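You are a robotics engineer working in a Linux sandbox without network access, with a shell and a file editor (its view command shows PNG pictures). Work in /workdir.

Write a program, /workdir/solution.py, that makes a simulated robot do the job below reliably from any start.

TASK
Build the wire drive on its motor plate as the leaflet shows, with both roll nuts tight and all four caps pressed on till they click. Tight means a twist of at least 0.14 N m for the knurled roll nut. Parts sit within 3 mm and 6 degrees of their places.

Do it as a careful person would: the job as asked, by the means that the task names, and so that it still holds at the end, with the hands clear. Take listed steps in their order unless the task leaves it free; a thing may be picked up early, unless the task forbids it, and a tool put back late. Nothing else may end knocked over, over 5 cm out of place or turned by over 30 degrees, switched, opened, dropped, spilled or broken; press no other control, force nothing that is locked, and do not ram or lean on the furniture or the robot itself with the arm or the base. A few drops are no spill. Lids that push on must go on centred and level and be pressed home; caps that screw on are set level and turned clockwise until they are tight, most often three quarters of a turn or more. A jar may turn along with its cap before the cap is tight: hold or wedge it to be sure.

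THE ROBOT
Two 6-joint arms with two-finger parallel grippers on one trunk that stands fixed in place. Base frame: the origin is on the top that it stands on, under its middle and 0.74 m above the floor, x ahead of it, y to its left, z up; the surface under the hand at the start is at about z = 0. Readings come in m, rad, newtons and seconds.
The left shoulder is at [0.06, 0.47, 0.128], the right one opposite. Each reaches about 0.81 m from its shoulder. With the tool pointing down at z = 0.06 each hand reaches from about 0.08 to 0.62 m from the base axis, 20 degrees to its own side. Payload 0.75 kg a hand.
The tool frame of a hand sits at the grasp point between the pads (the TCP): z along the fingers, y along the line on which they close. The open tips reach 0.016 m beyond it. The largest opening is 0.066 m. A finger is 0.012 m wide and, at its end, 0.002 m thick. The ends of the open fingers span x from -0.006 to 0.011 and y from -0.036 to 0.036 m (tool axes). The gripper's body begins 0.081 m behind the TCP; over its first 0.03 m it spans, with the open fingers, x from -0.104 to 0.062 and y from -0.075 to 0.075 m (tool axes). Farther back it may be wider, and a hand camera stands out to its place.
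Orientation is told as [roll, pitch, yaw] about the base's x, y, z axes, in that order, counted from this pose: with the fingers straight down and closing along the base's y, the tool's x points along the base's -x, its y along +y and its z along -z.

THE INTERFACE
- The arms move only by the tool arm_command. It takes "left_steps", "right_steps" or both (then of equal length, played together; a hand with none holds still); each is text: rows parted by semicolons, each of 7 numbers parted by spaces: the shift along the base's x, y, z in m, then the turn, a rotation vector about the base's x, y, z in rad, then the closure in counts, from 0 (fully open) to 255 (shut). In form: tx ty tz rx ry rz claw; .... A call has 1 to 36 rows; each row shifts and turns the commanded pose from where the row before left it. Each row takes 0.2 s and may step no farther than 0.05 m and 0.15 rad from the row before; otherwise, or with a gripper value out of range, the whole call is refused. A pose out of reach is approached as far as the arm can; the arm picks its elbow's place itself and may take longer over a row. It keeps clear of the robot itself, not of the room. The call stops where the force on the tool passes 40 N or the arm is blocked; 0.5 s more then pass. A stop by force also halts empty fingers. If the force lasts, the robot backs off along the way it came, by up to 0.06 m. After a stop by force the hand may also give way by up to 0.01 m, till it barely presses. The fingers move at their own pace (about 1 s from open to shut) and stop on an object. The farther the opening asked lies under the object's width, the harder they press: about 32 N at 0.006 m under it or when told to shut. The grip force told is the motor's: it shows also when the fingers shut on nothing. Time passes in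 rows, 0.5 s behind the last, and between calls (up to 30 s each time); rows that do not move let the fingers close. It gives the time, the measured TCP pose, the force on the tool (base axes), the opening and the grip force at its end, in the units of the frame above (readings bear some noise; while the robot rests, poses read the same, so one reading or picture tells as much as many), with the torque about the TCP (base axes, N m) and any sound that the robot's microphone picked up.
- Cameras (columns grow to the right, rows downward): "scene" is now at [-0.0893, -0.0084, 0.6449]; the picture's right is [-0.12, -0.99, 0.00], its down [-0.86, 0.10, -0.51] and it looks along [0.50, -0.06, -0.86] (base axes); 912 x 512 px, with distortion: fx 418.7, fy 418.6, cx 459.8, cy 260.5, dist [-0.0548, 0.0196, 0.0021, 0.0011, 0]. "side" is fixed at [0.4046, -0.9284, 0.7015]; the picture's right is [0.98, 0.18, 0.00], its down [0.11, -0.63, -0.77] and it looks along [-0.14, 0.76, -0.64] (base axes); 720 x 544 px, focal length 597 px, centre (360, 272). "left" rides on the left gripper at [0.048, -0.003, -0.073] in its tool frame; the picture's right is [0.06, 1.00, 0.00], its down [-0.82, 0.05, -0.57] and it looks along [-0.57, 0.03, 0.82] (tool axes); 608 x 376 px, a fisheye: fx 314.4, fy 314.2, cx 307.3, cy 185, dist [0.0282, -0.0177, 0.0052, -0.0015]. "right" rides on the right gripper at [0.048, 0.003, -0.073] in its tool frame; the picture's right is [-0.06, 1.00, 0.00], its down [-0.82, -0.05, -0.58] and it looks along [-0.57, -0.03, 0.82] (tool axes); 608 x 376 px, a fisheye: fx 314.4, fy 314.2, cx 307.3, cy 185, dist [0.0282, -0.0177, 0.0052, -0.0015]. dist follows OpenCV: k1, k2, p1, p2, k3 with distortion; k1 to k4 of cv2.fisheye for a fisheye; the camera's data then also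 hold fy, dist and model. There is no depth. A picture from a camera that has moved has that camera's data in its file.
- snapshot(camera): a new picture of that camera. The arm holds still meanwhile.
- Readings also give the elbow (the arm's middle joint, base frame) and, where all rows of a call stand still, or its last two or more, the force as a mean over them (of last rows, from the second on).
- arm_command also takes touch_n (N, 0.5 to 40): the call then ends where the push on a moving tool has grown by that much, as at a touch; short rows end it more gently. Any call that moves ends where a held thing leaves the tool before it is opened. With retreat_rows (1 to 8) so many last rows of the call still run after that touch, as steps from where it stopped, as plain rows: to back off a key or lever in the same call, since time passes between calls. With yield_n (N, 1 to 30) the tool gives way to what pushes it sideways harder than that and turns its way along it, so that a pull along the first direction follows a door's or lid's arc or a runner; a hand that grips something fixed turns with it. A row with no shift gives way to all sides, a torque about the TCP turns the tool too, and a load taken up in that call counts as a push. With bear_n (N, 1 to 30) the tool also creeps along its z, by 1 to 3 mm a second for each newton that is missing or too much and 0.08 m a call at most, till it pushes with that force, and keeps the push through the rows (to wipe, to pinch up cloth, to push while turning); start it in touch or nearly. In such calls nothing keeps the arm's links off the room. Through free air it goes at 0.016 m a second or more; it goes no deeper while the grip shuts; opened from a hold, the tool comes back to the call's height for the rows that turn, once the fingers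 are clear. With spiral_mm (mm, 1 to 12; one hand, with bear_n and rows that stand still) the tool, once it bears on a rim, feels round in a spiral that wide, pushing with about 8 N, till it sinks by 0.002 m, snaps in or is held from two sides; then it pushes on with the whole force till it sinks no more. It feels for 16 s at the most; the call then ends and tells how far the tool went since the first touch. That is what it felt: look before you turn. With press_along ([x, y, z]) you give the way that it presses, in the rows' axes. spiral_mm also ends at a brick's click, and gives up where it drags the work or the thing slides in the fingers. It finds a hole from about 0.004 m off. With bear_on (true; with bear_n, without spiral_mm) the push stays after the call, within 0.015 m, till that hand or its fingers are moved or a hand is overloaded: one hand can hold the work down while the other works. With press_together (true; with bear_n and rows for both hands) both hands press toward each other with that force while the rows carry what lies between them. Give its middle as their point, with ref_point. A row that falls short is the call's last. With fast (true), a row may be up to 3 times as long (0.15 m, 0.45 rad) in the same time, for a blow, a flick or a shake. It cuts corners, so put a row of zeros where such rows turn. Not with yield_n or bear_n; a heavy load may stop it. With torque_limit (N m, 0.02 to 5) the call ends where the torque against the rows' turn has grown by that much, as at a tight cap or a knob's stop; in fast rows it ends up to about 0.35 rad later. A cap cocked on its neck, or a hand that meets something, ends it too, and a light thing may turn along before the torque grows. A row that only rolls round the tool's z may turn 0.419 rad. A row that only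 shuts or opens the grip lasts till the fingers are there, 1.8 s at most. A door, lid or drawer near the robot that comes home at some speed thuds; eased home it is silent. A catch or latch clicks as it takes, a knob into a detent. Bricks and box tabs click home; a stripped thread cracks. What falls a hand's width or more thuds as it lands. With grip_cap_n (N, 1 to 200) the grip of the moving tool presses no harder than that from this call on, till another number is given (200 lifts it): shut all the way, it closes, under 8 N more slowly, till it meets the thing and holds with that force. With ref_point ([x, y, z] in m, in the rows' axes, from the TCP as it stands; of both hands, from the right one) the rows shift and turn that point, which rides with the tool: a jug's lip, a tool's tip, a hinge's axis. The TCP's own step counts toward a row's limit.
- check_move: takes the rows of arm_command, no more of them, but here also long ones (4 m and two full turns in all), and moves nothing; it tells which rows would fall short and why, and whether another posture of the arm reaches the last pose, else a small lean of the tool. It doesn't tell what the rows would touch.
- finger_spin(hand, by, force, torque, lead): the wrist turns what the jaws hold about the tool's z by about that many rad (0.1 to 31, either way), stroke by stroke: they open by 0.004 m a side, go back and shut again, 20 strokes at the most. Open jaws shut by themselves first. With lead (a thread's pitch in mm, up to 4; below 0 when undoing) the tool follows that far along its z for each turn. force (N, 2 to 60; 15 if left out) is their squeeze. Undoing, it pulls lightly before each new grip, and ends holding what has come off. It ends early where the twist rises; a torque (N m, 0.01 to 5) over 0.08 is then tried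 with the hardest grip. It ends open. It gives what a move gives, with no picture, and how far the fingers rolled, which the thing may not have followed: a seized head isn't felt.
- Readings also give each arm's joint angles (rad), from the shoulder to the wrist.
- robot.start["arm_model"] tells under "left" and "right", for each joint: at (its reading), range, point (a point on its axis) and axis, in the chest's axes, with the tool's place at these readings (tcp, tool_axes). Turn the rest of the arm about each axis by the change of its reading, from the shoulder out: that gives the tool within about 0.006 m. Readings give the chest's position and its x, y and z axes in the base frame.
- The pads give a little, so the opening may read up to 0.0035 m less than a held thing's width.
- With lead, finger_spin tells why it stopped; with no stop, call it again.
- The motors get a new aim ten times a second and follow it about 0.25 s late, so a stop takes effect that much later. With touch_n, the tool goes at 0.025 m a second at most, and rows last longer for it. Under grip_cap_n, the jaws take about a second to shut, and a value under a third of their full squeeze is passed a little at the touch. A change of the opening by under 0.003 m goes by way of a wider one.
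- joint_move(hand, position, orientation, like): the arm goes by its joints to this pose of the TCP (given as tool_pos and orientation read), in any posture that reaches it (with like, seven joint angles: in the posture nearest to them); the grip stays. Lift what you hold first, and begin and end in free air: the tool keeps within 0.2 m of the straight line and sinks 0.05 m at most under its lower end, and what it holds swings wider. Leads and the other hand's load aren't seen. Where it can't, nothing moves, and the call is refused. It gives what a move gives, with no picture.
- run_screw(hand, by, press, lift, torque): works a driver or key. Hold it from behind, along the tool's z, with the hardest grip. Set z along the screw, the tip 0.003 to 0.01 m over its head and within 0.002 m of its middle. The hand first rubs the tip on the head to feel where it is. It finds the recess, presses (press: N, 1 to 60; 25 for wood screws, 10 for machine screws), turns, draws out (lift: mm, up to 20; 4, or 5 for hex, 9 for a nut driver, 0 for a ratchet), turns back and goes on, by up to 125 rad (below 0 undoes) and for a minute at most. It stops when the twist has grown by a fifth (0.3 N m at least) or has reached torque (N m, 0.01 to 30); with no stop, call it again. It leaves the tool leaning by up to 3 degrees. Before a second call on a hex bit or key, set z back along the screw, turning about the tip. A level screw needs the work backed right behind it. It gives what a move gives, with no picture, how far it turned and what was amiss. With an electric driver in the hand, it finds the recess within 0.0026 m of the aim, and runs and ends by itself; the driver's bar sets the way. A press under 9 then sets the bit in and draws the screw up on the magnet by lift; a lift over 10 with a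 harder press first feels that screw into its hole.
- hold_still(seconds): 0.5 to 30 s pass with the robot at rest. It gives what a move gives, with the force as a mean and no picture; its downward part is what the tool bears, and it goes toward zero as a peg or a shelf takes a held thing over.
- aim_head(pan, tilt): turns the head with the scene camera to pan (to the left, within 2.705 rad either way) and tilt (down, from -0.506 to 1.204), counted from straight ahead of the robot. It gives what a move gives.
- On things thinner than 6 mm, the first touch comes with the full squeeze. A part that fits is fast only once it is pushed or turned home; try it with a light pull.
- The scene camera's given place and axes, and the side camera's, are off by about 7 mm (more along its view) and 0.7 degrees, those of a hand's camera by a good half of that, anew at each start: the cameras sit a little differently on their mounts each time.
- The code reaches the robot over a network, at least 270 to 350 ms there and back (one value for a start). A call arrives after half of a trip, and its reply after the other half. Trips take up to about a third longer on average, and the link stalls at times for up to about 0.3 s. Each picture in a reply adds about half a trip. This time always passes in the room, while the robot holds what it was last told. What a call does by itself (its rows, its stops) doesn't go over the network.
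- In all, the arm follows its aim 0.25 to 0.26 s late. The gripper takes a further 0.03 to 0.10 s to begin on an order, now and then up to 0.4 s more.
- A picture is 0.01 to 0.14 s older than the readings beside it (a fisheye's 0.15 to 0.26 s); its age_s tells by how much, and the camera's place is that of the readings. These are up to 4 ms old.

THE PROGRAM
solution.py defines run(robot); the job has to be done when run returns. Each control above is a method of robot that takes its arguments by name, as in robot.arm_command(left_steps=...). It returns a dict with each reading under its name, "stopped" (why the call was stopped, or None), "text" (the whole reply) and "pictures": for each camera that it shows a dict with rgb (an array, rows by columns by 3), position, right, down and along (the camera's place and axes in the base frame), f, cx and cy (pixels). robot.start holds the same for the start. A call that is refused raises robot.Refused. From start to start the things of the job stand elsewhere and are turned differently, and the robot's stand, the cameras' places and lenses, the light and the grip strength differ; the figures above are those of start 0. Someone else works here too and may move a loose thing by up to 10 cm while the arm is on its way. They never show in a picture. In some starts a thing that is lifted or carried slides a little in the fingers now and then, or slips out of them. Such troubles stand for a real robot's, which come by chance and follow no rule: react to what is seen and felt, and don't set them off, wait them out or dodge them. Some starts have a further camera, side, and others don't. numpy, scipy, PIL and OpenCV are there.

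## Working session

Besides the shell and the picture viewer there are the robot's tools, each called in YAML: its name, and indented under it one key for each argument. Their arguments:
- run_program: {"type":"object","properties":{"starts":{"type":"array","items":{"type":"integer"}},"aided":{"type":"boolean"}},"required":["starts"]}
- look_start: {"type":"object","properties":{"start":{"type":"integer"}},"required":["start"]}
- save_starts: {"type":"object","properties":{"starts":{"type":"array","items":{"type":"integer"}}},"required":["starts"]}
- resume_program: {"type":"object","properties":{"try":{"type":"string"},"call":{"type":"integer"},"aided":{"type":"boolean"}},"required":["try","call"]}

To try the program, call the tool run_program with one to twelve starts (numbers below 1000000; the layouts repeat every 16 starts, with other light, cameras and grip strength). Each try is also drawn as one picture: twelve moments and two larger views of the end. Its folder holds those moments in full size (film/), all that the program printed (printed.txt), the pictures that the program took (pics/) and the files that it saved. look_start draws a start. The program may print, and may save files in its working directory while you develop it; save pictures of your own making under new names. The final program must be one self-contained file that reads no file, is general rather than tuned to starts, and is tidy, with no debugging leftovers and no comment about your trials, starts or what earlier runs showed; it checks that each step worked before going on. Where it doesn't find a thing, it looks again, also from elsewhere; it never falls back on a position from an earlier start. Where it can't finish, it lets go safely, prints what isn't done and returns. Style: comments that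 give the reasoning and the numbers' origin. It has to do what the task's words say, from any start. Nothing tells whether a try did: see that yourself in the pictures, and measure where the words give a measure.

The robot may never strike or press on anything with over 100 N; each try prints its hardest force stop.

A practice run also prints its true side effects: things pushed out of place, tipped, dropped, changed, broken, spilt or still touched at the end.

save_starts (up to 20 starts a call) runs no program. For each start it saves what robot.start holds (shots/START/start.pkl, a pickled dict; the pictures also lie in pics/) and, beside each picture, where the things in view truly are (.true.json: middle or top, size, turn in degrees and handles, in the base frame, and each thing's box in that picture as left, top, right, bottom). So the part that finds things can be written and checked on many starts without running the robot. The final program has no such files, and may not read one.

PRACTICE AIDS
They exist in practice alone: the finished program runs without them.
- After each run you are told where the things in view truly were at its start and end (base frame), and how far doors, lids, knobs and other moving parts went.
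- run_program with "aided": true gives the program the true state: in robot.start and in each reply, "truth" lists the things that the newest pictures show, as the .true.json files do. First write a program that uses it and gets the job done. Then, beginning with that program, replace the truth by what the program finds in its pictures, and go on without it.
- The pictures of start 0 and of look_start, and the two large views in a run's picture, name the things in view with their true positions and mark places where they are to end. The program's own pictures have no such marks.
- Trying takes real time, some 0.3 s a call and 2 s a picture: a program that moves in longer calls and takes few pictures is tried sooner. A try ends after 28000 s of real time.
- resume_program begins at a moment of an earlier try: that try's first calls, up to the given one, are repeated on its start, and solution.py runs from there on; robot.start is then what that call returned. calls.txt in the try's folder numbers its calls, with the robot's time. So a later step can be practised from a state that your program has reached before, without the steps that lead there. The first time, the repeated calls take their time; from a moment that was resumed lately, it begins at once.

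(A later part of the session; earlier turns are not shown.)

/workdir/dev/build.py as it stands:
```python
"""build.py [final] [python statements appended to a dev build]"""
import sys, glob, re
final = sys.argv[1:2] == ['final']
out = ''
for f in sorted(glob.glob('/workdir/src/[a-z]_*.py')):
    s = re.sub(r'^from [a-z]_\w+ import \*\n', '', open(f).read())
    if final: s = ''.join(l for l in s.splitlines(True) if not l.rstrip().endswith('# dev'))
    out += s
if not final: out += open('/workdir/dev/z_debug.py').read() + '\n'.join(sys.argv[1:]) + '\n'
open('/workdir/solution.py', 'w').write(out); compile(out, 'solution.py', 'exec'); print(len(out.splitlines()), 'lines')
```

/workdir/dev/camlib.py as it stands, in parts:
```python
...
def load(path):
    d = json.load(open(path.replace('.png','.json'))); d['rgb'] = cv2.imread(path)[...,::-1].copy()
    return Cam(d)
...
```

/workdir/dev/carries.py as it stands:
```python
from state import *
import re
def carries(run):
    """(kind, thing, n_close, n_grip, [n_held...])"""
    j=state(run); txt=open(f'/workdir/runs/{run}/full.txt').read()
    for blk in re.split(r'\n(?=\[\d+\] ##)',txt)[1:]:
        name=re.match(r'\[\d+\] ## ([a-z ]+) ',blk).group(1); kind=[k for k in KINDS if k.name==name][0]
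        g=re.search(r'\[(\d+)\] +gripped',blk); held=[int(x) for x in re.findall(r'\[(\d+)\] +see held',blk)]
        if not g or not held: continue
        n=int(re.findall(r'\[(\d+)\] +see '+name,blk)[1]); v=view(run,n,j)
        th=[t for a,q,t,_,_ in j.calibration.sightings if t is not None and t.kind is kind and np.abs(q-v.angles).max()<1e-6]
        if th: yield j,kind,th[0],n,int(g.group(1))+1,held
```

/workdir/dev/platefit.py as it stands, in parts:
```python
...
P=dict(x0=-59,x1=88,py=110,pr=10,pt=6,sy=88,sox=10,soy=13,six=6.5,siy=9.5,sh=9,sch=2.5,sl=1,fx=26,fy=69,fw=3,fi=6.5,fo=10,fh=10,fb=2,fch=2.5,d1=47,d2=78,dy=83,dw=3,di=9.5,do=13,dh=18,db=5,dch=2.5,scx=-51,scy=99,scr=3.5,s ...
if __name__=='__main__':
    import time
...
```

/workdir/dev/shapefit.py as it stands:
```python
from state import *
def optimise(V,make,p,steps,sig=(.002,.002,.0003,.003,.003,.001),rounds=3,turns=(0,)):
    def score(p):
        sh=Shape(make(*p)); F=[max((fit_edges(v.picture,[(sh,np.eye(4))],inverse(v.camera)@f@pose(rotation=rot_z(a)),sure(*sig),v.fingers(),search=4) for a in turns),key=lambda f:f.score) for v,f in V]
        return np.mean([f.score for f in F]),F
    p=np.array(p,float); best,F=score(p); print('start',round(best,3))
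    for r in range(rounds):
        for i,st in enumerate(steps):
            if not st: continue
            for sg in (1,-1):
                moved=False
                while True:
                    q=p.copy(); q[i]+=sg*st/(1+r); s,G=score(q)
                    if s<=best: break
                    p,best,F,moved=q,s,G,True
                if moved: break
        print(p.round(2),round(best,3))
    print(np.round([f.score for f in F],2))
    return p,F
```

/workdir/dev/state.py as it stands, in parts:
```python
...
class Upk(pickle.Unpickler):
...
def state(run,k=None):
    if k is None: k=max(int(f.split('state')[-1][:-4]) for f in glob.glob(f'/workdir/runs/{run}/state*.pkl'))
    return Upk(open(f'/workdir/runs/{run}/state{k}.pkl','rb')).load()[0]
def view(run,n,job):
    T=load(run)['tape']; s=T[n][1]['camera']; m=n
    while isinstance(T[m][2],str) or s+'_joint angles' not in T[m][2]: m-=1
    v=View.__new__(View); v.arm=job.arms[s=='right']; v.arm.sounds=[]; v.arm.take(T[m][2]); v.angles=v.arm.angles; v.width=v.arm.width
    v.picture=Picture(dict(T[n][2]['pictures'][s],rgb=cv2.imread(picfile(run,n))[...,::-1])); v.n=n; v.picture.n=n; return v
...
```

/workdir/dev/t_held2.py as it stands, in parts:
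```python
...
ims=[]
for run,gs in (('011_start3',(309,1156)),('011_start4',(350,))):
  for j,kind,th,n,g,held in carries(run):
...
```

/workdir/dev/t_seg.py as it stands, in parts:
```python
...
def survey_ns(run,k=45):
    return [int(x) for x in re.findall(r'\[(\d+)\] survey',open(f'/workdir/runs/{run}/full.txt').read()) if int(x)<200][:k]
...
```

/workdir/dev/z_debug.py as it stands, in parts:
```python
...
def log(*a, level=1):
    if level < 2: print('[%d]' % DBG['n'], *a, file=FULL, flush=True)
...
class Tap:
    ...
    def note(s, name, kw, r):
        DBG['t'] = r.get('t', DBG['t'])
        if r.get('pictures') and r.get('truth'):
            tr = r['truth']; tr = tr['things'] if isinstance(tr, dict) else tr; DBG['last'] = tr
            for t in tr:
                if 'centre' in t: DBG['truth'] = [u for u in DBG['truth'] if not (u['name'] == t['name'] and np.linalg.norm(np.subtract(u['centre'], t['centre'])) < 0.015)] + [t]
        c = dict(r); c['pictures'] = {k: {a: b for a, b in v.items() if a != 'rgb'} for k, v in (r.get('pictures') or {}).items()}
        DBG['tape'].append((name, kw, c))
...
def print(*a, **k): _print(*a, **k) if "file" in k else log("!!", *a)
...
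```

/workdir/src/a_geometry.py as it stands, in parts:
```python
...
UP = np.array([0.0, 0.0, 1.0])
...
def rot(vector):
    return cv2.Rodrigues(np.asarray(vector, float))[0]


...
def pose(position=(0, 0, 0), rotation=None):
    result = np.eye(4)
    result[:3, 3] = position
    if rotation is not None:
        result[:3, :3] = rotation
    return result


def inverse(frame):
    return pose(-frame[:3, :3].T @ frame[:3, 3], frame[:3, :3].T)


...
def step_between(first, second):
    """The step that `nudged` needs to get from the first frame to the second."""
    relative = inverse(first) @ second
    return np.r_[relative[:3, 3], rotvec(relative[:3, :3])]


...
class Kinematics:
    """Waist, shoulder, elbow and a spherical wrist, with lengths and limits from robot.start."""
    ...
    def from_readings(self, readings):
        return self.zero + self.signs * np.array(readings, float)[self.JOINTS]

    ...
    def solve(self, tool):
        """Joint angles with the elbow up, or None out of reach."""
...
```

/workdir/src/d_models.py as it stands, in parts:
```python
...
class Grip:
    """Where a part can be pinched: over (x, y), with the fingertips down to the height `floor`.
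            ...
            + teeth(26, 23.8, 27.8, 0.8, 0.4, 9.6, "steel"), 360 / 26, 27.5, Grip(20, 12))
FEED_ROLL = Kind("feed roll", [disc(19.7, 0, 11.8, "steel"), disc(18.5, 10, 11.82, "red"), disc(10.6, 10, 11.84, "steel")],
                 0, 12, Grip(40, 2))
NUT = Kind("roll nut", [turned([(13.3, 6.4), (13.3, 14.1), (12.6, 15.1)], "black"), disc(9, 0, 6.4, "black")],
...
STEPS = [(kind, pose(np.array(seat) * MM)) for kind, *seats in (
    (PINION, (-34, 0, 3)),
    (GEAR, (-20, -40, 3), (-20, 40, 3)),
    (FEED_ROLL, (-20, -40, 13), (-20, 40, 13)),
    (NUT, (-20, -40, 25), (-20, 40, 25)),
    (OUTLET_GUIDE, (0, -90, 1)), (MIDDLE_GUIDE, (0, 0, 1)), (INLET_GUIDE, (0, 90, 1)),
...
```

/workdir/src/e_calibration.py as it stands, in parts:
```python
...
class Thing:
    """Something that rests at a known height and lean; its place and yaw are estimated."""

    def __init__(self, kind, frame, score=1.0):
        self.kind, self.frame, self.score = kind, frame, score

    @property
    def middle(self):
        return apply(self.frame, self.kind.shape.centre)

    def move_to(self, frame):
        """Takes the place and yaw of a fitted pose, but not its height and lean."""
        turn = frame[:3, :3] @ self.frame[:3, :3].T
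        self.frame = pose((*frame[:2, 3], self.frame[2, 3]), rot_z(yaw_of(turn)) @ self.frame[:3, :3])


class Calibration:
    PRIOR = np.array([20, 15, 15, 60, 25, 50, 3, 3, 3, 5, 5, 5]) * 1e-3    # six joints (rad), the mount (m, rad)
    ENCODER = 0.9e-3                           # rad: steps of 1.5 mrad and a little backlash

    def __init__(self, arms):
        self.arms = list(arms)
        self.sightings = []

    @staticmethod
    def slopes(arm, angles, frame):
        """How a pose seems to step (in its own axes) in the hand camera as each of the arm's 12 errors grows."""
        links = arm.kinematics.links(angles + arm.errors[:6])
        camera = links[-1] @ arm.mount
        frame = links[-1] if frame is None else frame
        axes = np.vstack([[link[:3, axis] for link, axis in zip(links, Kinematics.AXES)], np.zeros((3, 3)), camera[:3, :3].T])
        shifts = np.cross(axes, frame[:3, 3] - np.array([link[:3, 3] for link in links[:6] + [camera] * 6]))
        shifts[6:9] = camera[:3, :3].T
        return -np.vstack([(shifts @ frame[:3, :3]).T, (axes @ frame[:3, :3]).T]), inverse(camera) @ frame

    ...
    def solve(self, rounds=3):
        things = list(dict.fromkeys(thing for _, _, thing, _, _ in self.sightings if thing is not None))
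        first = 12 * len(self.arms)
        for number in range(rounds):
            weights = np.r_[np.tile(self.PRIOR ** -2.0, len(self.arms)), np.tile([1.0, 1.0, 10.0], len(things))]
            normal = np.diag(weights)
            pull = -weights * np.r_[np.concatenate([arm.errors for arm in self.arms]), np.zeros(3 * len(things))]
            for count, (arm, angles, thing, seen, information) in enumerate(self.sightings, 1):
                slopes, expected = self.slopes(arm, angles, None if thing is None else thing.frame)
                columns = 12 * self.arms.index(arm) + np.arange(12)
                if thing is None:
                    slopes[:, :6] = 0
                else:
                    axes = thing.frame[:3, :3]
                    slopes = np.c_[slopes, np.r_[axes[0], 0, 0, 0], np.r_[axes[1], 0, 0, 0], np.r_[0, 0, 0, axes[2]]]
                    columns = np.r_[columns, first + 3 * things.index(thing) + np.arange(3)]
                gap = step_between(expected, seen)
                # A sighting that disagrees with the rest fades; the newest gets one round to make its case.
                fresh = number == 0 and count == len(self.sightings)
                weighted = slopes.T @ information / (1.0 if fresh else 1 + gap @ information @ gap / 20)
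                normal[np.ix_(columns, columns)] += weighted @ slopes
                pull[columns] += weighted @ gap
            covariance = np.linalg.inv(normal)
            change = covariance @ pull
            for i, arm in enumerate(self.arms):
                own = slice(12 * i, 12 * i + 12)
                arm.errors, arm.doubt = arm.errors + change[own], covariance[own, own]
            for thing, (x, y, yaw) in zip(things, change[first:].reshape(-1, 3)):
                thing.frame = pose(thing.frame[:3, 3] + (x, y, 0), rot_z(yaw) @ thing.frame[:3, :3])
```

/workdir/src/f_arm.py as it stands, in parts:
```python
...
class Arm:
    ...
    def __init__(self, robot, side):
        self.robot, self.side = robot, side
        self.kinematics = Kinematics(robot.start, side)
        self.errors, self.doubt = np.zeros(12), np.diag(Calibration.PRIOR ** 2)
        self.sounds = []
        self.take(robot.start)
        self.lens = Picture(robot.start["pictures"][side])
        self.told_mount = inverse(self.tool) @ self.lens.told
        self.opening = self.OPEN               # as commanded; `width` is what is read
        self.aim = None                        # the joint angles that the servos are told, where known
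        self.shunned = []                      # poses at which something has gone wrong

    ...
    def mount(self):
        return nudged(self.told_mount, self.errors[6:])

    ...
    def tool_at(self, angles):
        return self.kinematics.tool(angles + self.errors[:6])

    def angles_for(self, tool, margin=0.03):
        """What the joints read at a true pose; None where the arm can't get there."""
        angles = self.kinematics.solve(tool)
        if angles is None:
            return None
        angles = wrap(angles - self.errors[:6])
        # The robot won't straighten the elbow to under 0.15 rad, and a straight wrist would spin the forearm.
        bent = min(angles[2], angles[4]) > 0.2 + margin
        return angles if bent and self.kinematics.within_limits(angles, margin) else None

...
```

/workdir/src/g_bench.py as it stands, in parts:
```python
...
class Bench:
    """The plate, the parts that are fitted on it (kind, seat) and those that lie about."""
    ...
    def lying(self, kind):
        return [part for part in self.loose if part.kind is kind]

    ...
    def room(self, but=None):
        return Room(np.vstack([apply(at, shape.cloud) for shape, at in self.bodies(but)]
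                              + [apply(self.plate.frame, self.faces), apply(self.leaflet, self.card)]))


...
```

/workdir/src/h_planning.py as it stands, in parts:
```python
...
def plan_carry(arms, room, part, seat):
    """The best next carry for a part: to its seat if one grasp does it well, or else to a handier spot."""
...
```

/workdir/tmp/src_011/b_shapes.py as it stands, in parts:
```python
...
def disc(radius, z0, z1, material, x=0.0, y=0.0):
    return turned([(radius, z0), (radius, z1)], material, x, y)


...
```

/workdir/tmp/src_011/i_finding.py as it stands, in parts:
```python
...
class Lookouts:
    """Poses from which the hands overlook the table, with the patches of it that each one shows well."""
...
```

View /workdir/tmp/a.png

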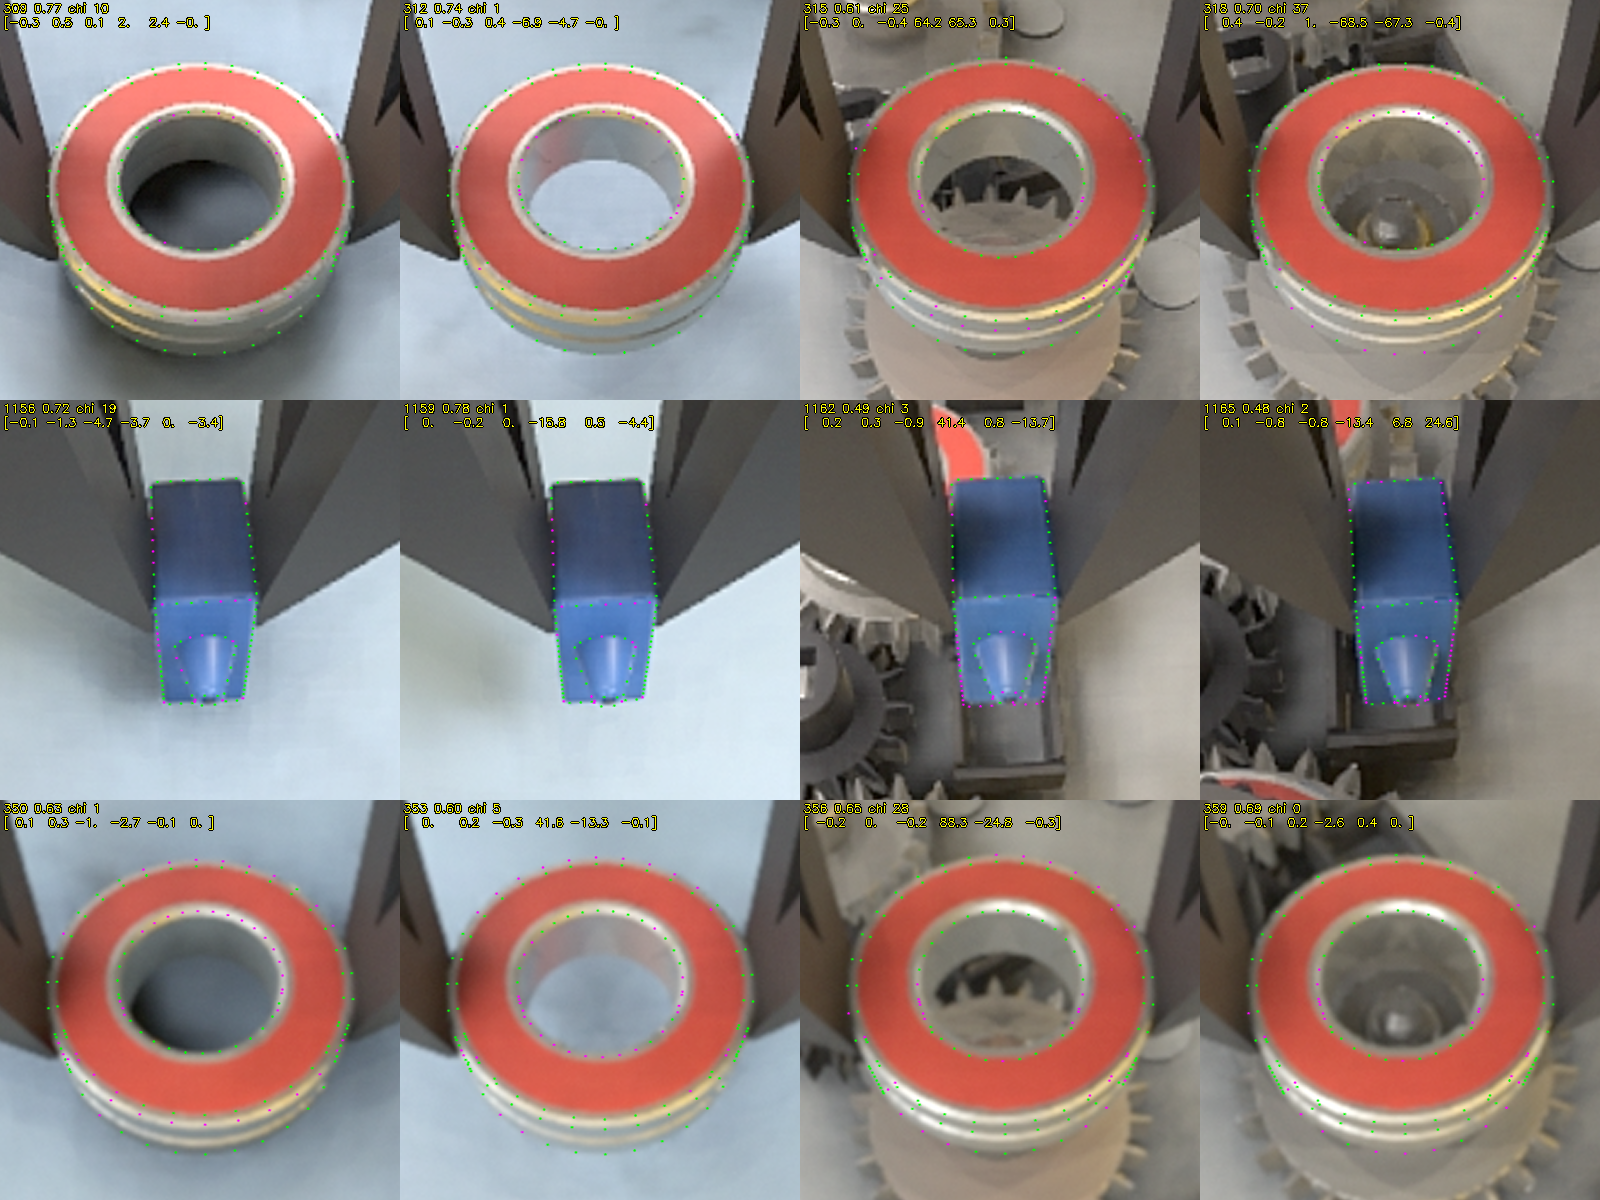

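```bash
cd /workdir; awk '/## middle guide/{f=1} /## inlet/{f=0} f' runs/011_start3/full.txt | cut -c1-150 | head -22; cd dev; cat > t_shape.py <<'E'
from carries import *
from shapefit import optimise
def closeups(K,runs):
    V=[]
    for run in runs:
        txt=open(f'/workdir/runs/{run}/full.txt').read()
        for j,kind,th,n,g,held in carries(run):
            if kind is K:
                ns=[int(x) for x in re.findall(r'\[(\d+)\] +see '+K.name,txt)]
                V+=[(view(run,m,j),th.frame) for m in (ns[ns.index(n)-1],n,g)]
    return V
if __name__=='__main__':
    V=closeups(FEED_ROLL,['011_start3','011_start4'])
    p,F=optimise(V,lambda r,h,r1,r2,r3:[disc(r,0,h,'steel'),disc(r1,10,h+.02,'red'),disc(r2,10,h+.04,'steel'),disc(r3,10,h+.06,'hole')],[19.7,12,18.5,11.9,10.5],[.2,0,.2,.2,.2])
E
python3 t_shape.py
```

```text
[1142] ## middle guide [ 0.516 -0.351] right cost 0.9 lean 0 final t=2043 real=1764 cpu=41
[1145]     see middle guide 0.58 135 [-3.1  6.4 -2.2 -0.2  2.7  6.5]
[1150]     see middle guide 0.76 101 [ 0.5 -0.9 -4.  -2.4  4.7  1.3]
[1152]   at grip [ 0.9 -0.3  0.2]
[1154]   at grip [-0.3  0.7  0.2]
[1155]   gripped 11.1 off [ 0.3  0.2  1.7 -3.5 -0.3 -0.1] [1.  0.2 5.1]
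[1159]     see held middle guide 0.63 102 [ 0.1 -0.3 -0.1 -2.2  0.6 -1.2]
[1162]     see held middle guide 0.59 102 [ 0.2  1.1 -0.2 -0.3  0.1  3. ]
[1162]     true held [ 6.  1. -2.] tilt 1
[1162]     see plate 0.63 1291 [-0.2  0.2  0.5  2.4 -0.8  0.4]
[1165]     see held middle guide 0.66 102 [ 0.2 -0.3 -0.1  0.4  0.4 23.4]
[1165]     see plate 0.63 1167 [-0.7  0.5  0.5  3.3 -2.9  0.3]
[1165]   over [ 1.53  0.61 -1.11] enc [ 0.86  1.08 -0.63] bias [0. 0. 0.]
[1168]     see held middle guide 0.67 102 [-0.1  0.1 -0.1  0.5  0.  -8.4]
[1168]     see plate 0.63 1165 [-0.6  0.   0.3  2.9 -1.3 -1.7]
[1168]   over [ 0.74 -0.43 -0.54] enc [ 0.16 -0.41 -0.21] bias [-1.2 -0.5  0.9]
[1171]     see held middle guide 0.69 102 [ 0.1  0.  -0.1  0.7  0.1 14.8]
[1171]     true held [ 6.  2. -3.] tilt 0
[1171]     see plate 0.65 1161 [-0.4  0.7  1.2  5.  -2.1  1.8]
[1171]   over [-0.25 -0.06  0.1 ] enc [-0.67  0.51  1.2 ] bias [-1.8 -0.1  1.3]
[1173]   lower [12.7  9.6  9.4] [ 4.7 10.1 15.2]
[1176]     see held middle guide 0.69 102 [ 0.  -0.1 -0.1  0.6 -0.2  3.8]
start 0.761
[19.7 12.  18.3 11.9 10.3] 0.775
[19.6 12.  18.4 11.9 10.3] 0.777
[19.67 12.   18.4  11.9  10.3 ] 0.779
[0.84 0.78 0.79 0.76 0.73 0.75 0.77 0.74 0.7  0.89 0.8  0.81]
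```

```bash
cd /workdir; python3 - <<'E'
p='src/d_models.py'; s=open(p).read()
s=s.replace('''[disc(19.7, 0, 11.8, "steel"), disc(18.5, 10, 11.82, "red"), disc(10.6, 10, 11.84, "steel")],
                 0, 12, Grip(40, 2))''','''[disc(19.7, 0, 12, "steel"), disc(18.4, 10, 12.02, "red"), disc(11.9, 10, 12.04, "steel"),
                               disc(10.3, 10, 12.06, "hole")], 0, 12, Grip(40, 2))''')
open(p,'w').write(s)
E
cd dev; cat > t_bias.py <<'E'
from carries import *
R={}
for run in ('011_start1','011_start3','011_start4','011_start5'):
    j=state(run)
    for arm,q,t,seen,I in j.calibration.sightings:
        if t is not None and t.kind and not (run[-1]=='5' and arm.side=='left'):
            e=Calibration.slopes(arm,q,t.frame)[1]; d=np.linalg.norm(e[:3,3]); R.setdefault(t.kind.name,[]).append((d,100*(np.linalg.norm(seen[:3,3])/d-1)))
for k,r in R.items():
    r=np.array(r); n=r[:,0]<0.135; print(k.ljust(20),'near',r[n,1].round(1),'far',r[~n,1].round(1))
E
python3 t_bias.py
```

```text
motor pinion         near [ 2.3 -0.7 -1.   0.7] far [ 1.5 -0.2 -0.1  0.6]
drive gear           near [-0.4 -0.4 -0.1  2.5  0.6 -0.3  0.7 -0.3  0.6  0.6  0.4] far [-0.5 -0.5  0.1  1.4  0.1 -0.1  1.   0.1  0.6  0.   0.3]
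feed roll            near [-0.1 -0.4  1.   0.3  1.2  1.9 -0.4 -0.1  2.4] far [0.  0.  1.2 0.5 1.5 1.2 0.8 0.7 0.9]
roll nut             near [3.9 0.8 1.  2.8 1.6] far [1.  0.4 0.  1.8 0.6]
outlet guide         near [ 0.3  1.  -0.4 -0.1] far [ 0.1  0.  -0.  -0.5]
middle guide         near [0.1 3.3 0.1 1. ] far [-0.4  1.3  0.1  0.2]
inlet guide          near [-0.4  0.1 -0.2  0.2] far [-0.5 -0.3 -0.5  0.1]
yellow pressure arm  near [ 0.5 -1.2  1.5 -1.5  0.4] far [-0.7 -0.7  1.2 -0.6  0.2]
orange pressure arm  near [ 0.6 -0.9 -0.6 -1.1  0.1] far [ 0.8 -0.9 -0.8 -1.   0.6]
pivot cap            near [ 0.3  0.1 -1.   0.4] far [-0.1 -0.1 -0.3  0.4]
pressure roll        near [-0.1 -1.1  2.1  0.5 -0.3  2.4  2.   1.2 -0.7] far [-0.2 -0.8  1.4  0.8 -0.8  0.6  1.7  1.6  1.   0.4]
spring tensioner     near [ 0.7  2.3 -0.1  0.8  2.7] far [1.3 1.9 0.5 1.4 2. ]
```

```bash
cd /workdir/dev; cat > t_model.py <<'E'
from t_seg import *
import builtins
def collect(run):
    j=state(run); T=load(run)['tape']
    j0=state(run,0); j.bench.loose=[]; j.bench.fitted=[]; j.glimpses=[]; solve=j.calibration.solve; j.calibration.solve=lambda:None
    for n in survey_ns(run): j.note(view(run,n,j))
    del j.calibration.solve; solve(5)
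    rows=[]
    for a in j.arms:
        Q=np.array([a.kinematics.from_readings(t[2][a.side+'_joint angles']) for t in T if not isinstance(t[2],str) and a.side+'_joint angles' in t[2]])
        things={}
        for arm,q,t,seen,I in j.calibration.sightings:
            if arm is not a: continue
            S,e=Calibration.slopes(arm,q,None if t is None else t.frame); k=np.abs(Q-q).max(1).argmin(); sense=np.zeros(6)
            for i in range(6):
                m=k
                while m>0 and abs(Q[m,i]-q[i])<0.003: m-=1
                sense[i]=np.sign(q[i]-Q[m,i])
            links=arm.kinematics.links(q+arm.errors[:6])
            rows.append(dict(side=a.side,q=q,tid=id(t) if t else 0,name=(t.kind.name if t.kind else 'plate') if t else 'fingers',F=t.frame if t else None,S=S,gap=step_between(e,seen),I=I,sense=sense,links=links,err=arm.errors,k=k))
    pickle.dump(rows,open(f'/workdir/tmp/model_{run}.pkl','wb'))
for r in sys.argv[1:]: collect(r)
E
python3 t_model.py 011_start3 011_start1 & python3 t_model.py 011_start4 011_start5; wait
cat > t_model2.py <<'E'
from state import *
def shift(r,v): return -np.r_[v@r['F'][:3,:3],0,0,0]
def turn(r,ax,p): return -np.r_[np.cross(ax,r['F'][:3,3]-p)@r['F'][:3,:3],ax@r['F'][:3,:3]]
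def lever(r,i,k): 
    L=r['links']; return np.cross(L[k][:3,3]-L[i][:3,3],-UP)@L[i][:3,Kinematics.AXES[i]]
G=dict(tilt=lambda r:[turn(r,a,r['links'][0][:3,3])*.01 for a in np.eye(3)[:2]],
 base=lambda r:[shift(r,a)*.004 for a in np.eye(3)],
 length=lambda r:[shift(r,r['links'][i][:3,2])*.004 for i in (1,2,5)],
 gain=lambda r:[r['S'][:,i]*r['q'][i]*.02 for i in range(6)],
 sine=lambda r:[r['S'][:,i]*f(r['q'][i])*.02 for i in range(6) for f in (np.sin,np.cos)],
 flex=lambda r:[r['S'][:,1]*lever(r,1,4)*.05,r['S'][:,2]*lever(r,2,4)*.05,r['S'][:,3]*lever(r,3,6)*.1,r['S'][:,4]*lever(r,4,6)*.1],
 back=lambda r:[r['S'][:,i]*r['sense'][i]*.005 for i in range(6)],
 gback=lambda r:[r['S'][:,i]*np.tanh(lever(r,i,6)/.01)*.005 for i in (3,4)],
 time=lambda r:[r['S'][:,i]*r['k']/1000*.005 for i in range(6)],
 twist=lambda r:[turn(r,r['links'][i][:3,0],r['links'][i][:3,3])*.01 for i in range(5)])
def fit(rows,groups):
    tids=list({r['tid'] for r in rows if r['tid']}); A=[]
    ne=sum(len(G[g]([r for r in rows if r['tid']][0])) for g in groups); na=12+ne
    for r in rows:
        M=np.zeros((6,2*na+3*len(tids))); o=na*(r['side']=='right'); M[:,o:o+12]=r['S']*Calibration.PRIOR*2
        if not r['tid']: M[:,o:o+6]=0
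        else:
            if ne: M[:,o+12:o+na]=np.array([c for g in groups for c in G[g](r)]).T
            ax=r['F'][:3,:3]; k=2*na+3*tids.index(r['tid']); M[:,k:k+3]=np.c_[np.r_[ax[0],0,0,0],np.r_[ax[1],0,0,0],np.r_[0,0,0,ax[2]]]*.3
        A.append(M)
    x=np.zeros(A[0].shape[1])
    for it in range(6):
        res=[r['gap']-M@x for r,M in zip(rows,A)]; c=np.array([g@r['I']@g for g,r in zip(res,rows)]); w=1/(1+c/20)
        x=np.linalg.solve(np.eye(len(x))+sum(k*M.T@r['I']@M for k,M,r in zip(w,A,rows)),sum(k*M.T@r['I']@r['gap'] for k,M,r in zip(w,A,rows)))
    return np.sum(20*np.log(1+c/20)),x[12:na],x[na+12:2*na],res
if __name__=='__main__':
  D={s:[r for r in pickle.load(open(f'/workdir/tmp/model_011_start{s}.pkl','rb')) if not (s==5 and r['side']=='left') and not (r['name']=='fingers' and r['gap']@r['I']@r['gap']>100)] for s in (1,3,4,5)}
  base={s:fit(D[s],[])[0] for s in D}; print({s:(len(D[s]),round(base[s])) for s in D})
  for g in [a.split('+') for a in sys.argv[1:]] or [[g] for g in G]:
    R={s:fit(D[s],g) for s in D}; print('+'.join(g).ljust(8),[round(base[s]-R[s][0]) for s in D], *([] if not sys.argv[1:] else ['\n   %s %s'%(R[s][1].round(2),R[s][2].round(2)) for s in D]))
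E
python3 t_model2.py
```

```text
{1: (164, 537), 3: (173, 502), 4: (183, 497), 5: (113, 225)}
tilt     [80, 167, 137, 27]
base     [63, 29, 61, 14]
length   [82, 35, 46, 19]
gain     [100, 71, 59, 26]
sine     [117, 114, 74, 34]
flex     [57, 39, 38, 13]
back     [39, 8, 32, 12]
gback    [45, 6, 14, 5]
time     [19, 16, 59, 5]
twist    [51, 39, 67, 2]
```

```bash
cd /workdir/dev; python3 t_model2.py tilt tilt+flex tilt+back; python3 t_model2.py tilt+base tilt+length tilt+gain tilt+sine tilt+twist tilt+time tilt+gback| grep tilt; python3 - <<'E'
from state import *
for s in (1,3,4):
    T=load('011_start%d'%s)['tape']; C=np.array([np.r_[t[2]['chest position'],np.ravel(t[2]['chest axes'])[[1,2,5]]] for t in T if not isinstance(t[2],str) and 'chest axes' in t[2]]); print(C.mean(0).round(4),C.std(0).round(4))
E
```

```text
{1: (164, 537), 3: (173, 502), 4: (183, 497), 5: (113, 225)}
tilt     [80, 167, 137, 27] 
   [ 0.08 -0.73] [ 0.78 -0.3 ] 
   [0.22 0.43] [-0.26 -0.99] 
   [-0.02  0.65] [0.12 0.71] 
   [0. 0.] [-0.55  0.02]
tilt+flex [116, 186, 151, 45] 
   [ 0.2  -0.59 -0.06  0.27 -0.55 -0.22] [ 0.25  0.01 -0.09 -0.43 -0.34 -0.67] 
   [ 0.34  0.34 -0.28  0.14 -0.29  0.08] [-0.33 -0.97 -0.05  0.09 -0.13  0.01] 
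   [ 0.07  0.64 -0.19  0.18 -0.39  0.08] [ 0.08  0.73 -0.09  0.19 -0.27  0.03] 
   [0. 0. 0. 0. 0. 0.] [-0.54 -0.07 -0.25  0.53 -0.28 -0.24]
tilt+back [106, 172, 154, 35] 
   [ 0.11 -0.66  0.02 -0.07  0.28  0.05  0.28  0.08] [ 0.64 -0.22 -0.01  0.19  0.25 -0.   -0.09  0.19] 
   [ 0.22  0.43 -0.03  0.01  0.11 -0.03  0.09  0.  ] [-0.28 -0.99 -0.06 -0.03  0.06 -0.04  0.02 -0.02] 
   [-0.07  0.62 -0.03 -0.02 -0.1   0.02  0.07  0.15] [ 0.1   0.68 -0.05  0.02  0.19  0.03  0.35  0.01] 
   [0. 0. 0. 0. 0. 0. 0. 0.] [-0.51  0.02  0.    0.01  0.01  0.01  0.23  0.01]
tilt+base [140, 190, 170, 45] 
tilt+length [141, 181, 155, 47] 
tilt+gain [153, 200, 169, 54] 
tilt+sine [167, 211, 181, 58] 
tilt+twist [117, 177, 151, 31] 
tilt+time [105, 178, 164, 34] 
tilt+gback [109, 172, 147, 33] 
[ 0.     0.     0.128 -0.     0.     0.   ] [0. 0. 0. 0. 0. 0.]
[-0.     0.     0.128 -0.     0.     0.   ] [0. 0. 0. 0. 0. 0.]
[ 0.     0.     0.128 -0.     0.    -0.   ] [0. 0. 0. 0. 0. 0.]
```

```bash
cd /workdir/dev; python3 t_model2.py tilt+base+length; python3 t_model2.py tilt+base+gain; python3 t_model2.py tilt+base+flex tilt+base+back tilt+base+time tilt+base+length+gain+flex+back+time | grep tilt; python3 - <<'E'
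from t_model2 import *
for s in (1,3,4):
  D=[r for r in pickle.load(open(f'/workdir/tmp/model_011_start{s}.pkl','rb')) if not (r['name']=='fingers' and r['gap']@r['I']@r['gap']>100)]
  for g in ([],['tilt','base']):
    res=fit(D,g)[3]
    for nm,sel in (('plate',lambda r:r['name']=='plate'),('parts',lambda r:r['tid'] and r['name']!='plate' and r['links'][-1][2,3]<.11)):
        X=np.array([r['F'][:3,:3]@x[:3] for r,x in zip(D,res) if sel(r)])*1000; print(s,g,nm,X.mean(0).round(1),X.std(0).round(2),end=' | ')
    print()
E
```

```text
{1: (164, 537), 3: (173, 502), 4: (183, 497), 5: (113, 225)}
tilt+base+length [160, 193, 174, 48] 
   [ 0.21 -0.56  0.01 -0.45  0.67 -0.08 -0.07  0.55] [ 0.1   0.1  -0.01  0.45  0.08  0.18 -0.26  0.52] 
   [ 0.26  0.33 -0.   -0.37 -0.23 -0.09  0.02  0.07] [-0.53 -0.79  0.    0.37  0.1  -0.14 -0.12 -0.01] 
   [ 0.1   0.66  0.   -0.29 -0.77  0.04 -0.12  0.12] [ 0.13  0.67  0.    0.29 -0.34 -0.13 -0.03 -0.05] 
   [0. 0. 0. 0. 0. 0. 0. 0.] [-0.52 -0.05 -0.    0.   -0.22 -0.09  0.01  0.17]
{1: (164, 537), 3: (173, 502), 4: (183, 497), 5: (113, 225)}
tilt+base+gain [166, 204, 185, 55] 
   [ 0.25 -0.52  0.01 -0.33  0.22 -0.08 -0.08 -0.06  0.41  0.07  0.02] [-0.19  0.27 -0.02  0.33  0.09 -0.11  0.2   0.2   0.25  0.35 -0.01] 
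   [ 0.41  0.38  0.   -0.11 -0.22 -0.08 -0.17 -0.01  0.19 -0.05 -0.  ] [-0.57 -0.74 -0.    0.11  0.18 -0.18 -0.08 -0.02  0.08  0.06 -0.01] 
   [ 0.1   0.61  0.   -0.21 -0.78 -0.05 -0.02 -0.03  0.29 -0.02  0.04] [ 0.09  0.71 -0.    0.21 -0.24 -0.06 -0.05 -0.04  0.17  0.16  0.01] 
   [0. 0. 0. 0. 0. 0. 0. 0. 0. 0. 0.] [-0.51 -0.09 -0.    0.   -0.21 -0.03 -0.16 -0.03  0.23  0.18  0.02]
tilt+base+flex [160, 199, 179, 52] 
tilt+base+back [161, 195, 177, 47] 
tilt+base+time [160, 201, 192, 51] 
tilt+base+length+gain+flex+back+time [216, 226, 228, 64] 
1 [] plate [-0.1 -0.   0.1] [0.44 0.47 0.67] | 1 [] parts [ 0.   0.1 -0.4] [0.56 0.39 1.37] | 
1 ['tilt', 'base'] plate [-0. -0.  0.] [0.4  0.38 0.63] | 1 ['tilt', 'base'] parts [ 0.1 -0.  -0.4] [0.46 0.39 1.27] | 
3 [] plate [-0.   0.1  0.2] [0.37 0.4  0.74] | 3 [] parts [ 0.  -0.1 -0.7] [0.38 0.28 1.1 ] | 
3 ['tilt', 'base'] plate [-0.   0.   0.1] [0.34 0.29 0.51] | 3 ['tilt', 'base'] parts [-0.  -0.1 -0.5] [0.32 0.22 0.91] | 
4 [] plate [ 0.1  0.  -0.1] [0.46 0.5  0.62] | 4 [] parts [-0.1  0.2 -0.4] [0.3  0.42 1.37] | 
4 ['tilt', 'base'] plate [0.  0.  0.1] [0.41 0.41 0.64] | 4 ['tilt', 'base'] parts [ 0.   0.1 -0.7] [0.29 0.32 0.82] | 
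```

```bash
cd /workdir; python3 - <<'E'
p='src/e_calibration.py'; s=open(p).read()
s=s.replace('''    PRIOR = np.array([20, 15, 15, 60, 25, 50, 3, 3, 3, 5, 5, 5]) * 1e-3    # six joints (rad), the mount (m, rad)
''','''    # An arm's errors, in mrad and mm: its six joints, its camera's shift and turn, its base's shift and lean.
    PRIOR = np.array([20, 15, 15, 60, 25, 50] + [4, 4, 4, 5, 5, 5] + [2, 2, 2, 6, 6]) * 1e-3
''')
s=s.replace("each of the arm's 12 errors","each of the arm's errors")
a=s.index("        links = arm.kinematics.links"); b=s.index("        return -np.vstack")
s=s[:a]+'''        links = arm.base @ arm.kinematics.links(angles + arm.errors[:6])
        camera = links[-1] @ arm.mount
        frame = links[-1] if frame is None else frame
        none = np.zeros((3, 3))
        axes = np.vstack([links[range(6), :3, Kinematics.AXES], none, camera[:3, :3].T, none, np.eye(3)[:2]])
        shifts = np.cross(axes, frame[:3, 3] - np.vstack([links[:6, :3, 3], [camera[:3, 3]] * 6, [links[0, :3, 3]] * 5]))
        shifts[6:9], shifts[12:15] = camera[:3, :3].T, np.eye(3)
'''+s[b:]
s=s.replace("        first = 12 * len(self.arms)\n","        size = len(self.PRIOR)\n        first = size * len(self.arms)\n")
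s=s.replace("columns = 12 * self.arms.index(arm) + np.arange(12)","columns = size * self.arms.index(arm) + np.arange(size)")
s=s.replace("                    slopes[:, :6] = 0\n","                    slopes[:, :6] = slopes[:, 12:] = 0\n")
s=s.replace("own = slice(12 * i, 12 * i + 12)","own = slice(size * i, size * (i + 1))")
s=s.replace('''for count, (arm, angles, thing, seen, information) in enumerate(self.sightings, 1):''','''for age, (arm, angles, thing, seen, information) in enumerate(self.sightings[::-1]):''')
s=s.replace('''                fresh = number == 0 and count == len(self.sightings)
                weighted = slopes.T @ information / (1.0 if fresh else 1 + gap @ information @ gap / 20)
''','''                weight = 1.0 if number == age == 0 else 1 / (1 + gap @ information @ gap / 20)
                # The model is good to 1 mm only, so what was just seen, where the arm works now, counts the most.
                weighted = slopes.T @ information * weight * (0.2 + 0.8 * math.exp(-age / 5))
''')
open(p,'w').write(s)
p='src/f_arm.py'; s=open(p).read()
s=s.replace("np.zeros(12), np.diag","0 * Calibration.PRIOR, np.diag")
s=s.replace('''    @property
    def tool(self):''','''    @property
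    def base(self):
        shoulder = self.kinematics.shoulder
        return pose(shoulder + self.errors[12:15], rot([*self.errors[15:], 0])) @ pose(-shoulder)

    @property
    def tool(self):''')
s=s.replace("return self.kinematics.tool(angles + self.errors[:6])","return self.base @ self.kinematics.tool(angles + self.errors[:6])")
s=s.replace("angles = self.kinematics.solve(tool)\n","angles = self.kinematics.solve(inverse(self.base) @ tool)\n")
open(p,'w').write(s)
p='dev/state.py'; s=open(p).read()
s=s.replace("    return Upk(open(f'/workdir/runs/{run}/state{k}.pkl','rb')).load()[0]","""    j=Upk(open(f'/workdir/runs/{run}/state{k}.pkl','rb')).load()[0]
    if len(j.arms[0].errors)==12:
        for a in j.arms: a.errors=np.r_[a.errors,np.zeros(5)]; a.shunned=[]
        j.calibration.solve()
    return j""")
open(p,'w').write(s)
E
cd dev; python3 t_note.py 011_start3 2>&1 | head -3; cd ..; python3 dev/build.py "ONLY=range(20)"; python3 dev/lint.py
```

```text
Traceback (most recent call last):
  File "/workdir/dev/t_note.py", line 4, in <module>
    j=state(run,0); e=state(run); j.bench.loose=[]; j.glimpses=[]; L=[]
2043 lines
unused ['persistent_id', 'persistent_load', 'resume']
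self.? []
long [1141, 1301, 1310, 1349, 1379, 1382, 1427, 1587, 1873]
```

```bash
cd /workdir/dev; python3 t_note.py 011_start3 2>&1 | tail -4
```

```text
>     '((srcSz == Size(3, 1) || srcSz == Size(1, 3)) && srccn == 1) || (srcSz == Size(1, 1) && srccn == 3) || (srcSz == Size(3, 3) && srccn == 1)'
> where
>     'srcSz' is [1 x 8]
```

```bash
cd /workdir; sed -i 's/nudged(self.told_mount, self.errors\[6:\])/nudged(self.told_mount, self.errors[6:12])/' src/f_arm.py; cd dev; python3 t_note.py 011_start3 2>&1 | head -4; python3 - <<'E'
from state import *
import time
j=state('011_start5',0); j.bench.faces=Bench(j.arms).faces; t=time.time(); L=Lookouts(j.arms,j.bench); print(len(L.poses),time.time()-t)
for kind,seat in STEPS[:3]:
    p=j.bench.lying(kind)[0]; t=time.time(); pl=plan_carry(j.arms,j.bench.room(but=p),p,j.bench.plate.frame@seat); print(kind.name,round(pl.cost,1),pl.final,round(time.time()-t,1))
E
cd ..; python3 dev/build.py "ONLY=range(20)"
```

```text
011_start3 20 glimpses 15 sightings 103 cpu 77 l [1.8 2.1 0.7] r [0.5 1.5 1.5] -> l [1.4 0.6 0.6] r [1.2 1.5 1. ]
  vs truth mean [-5.  -1.1] sd [0.8 0.5] plate [ 0.27  -0.001] -0.0023
   left [-6.  3. -8. 16. 32. -2. -0.  2.  2. -1.  6. -1.  0. -1. -0.  3.  4.] 
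         [-3.  3. -8. 16. 33.  1. -0.  2.  2. -1.  7. -1.  0. -1. -1.  1.  3.]
400 1.8564980030059814
motor pinion 4.9 True 0.2
drive gear 2.1 True 0.7
drive gear 2.1 True 0.8
2043 lines
```

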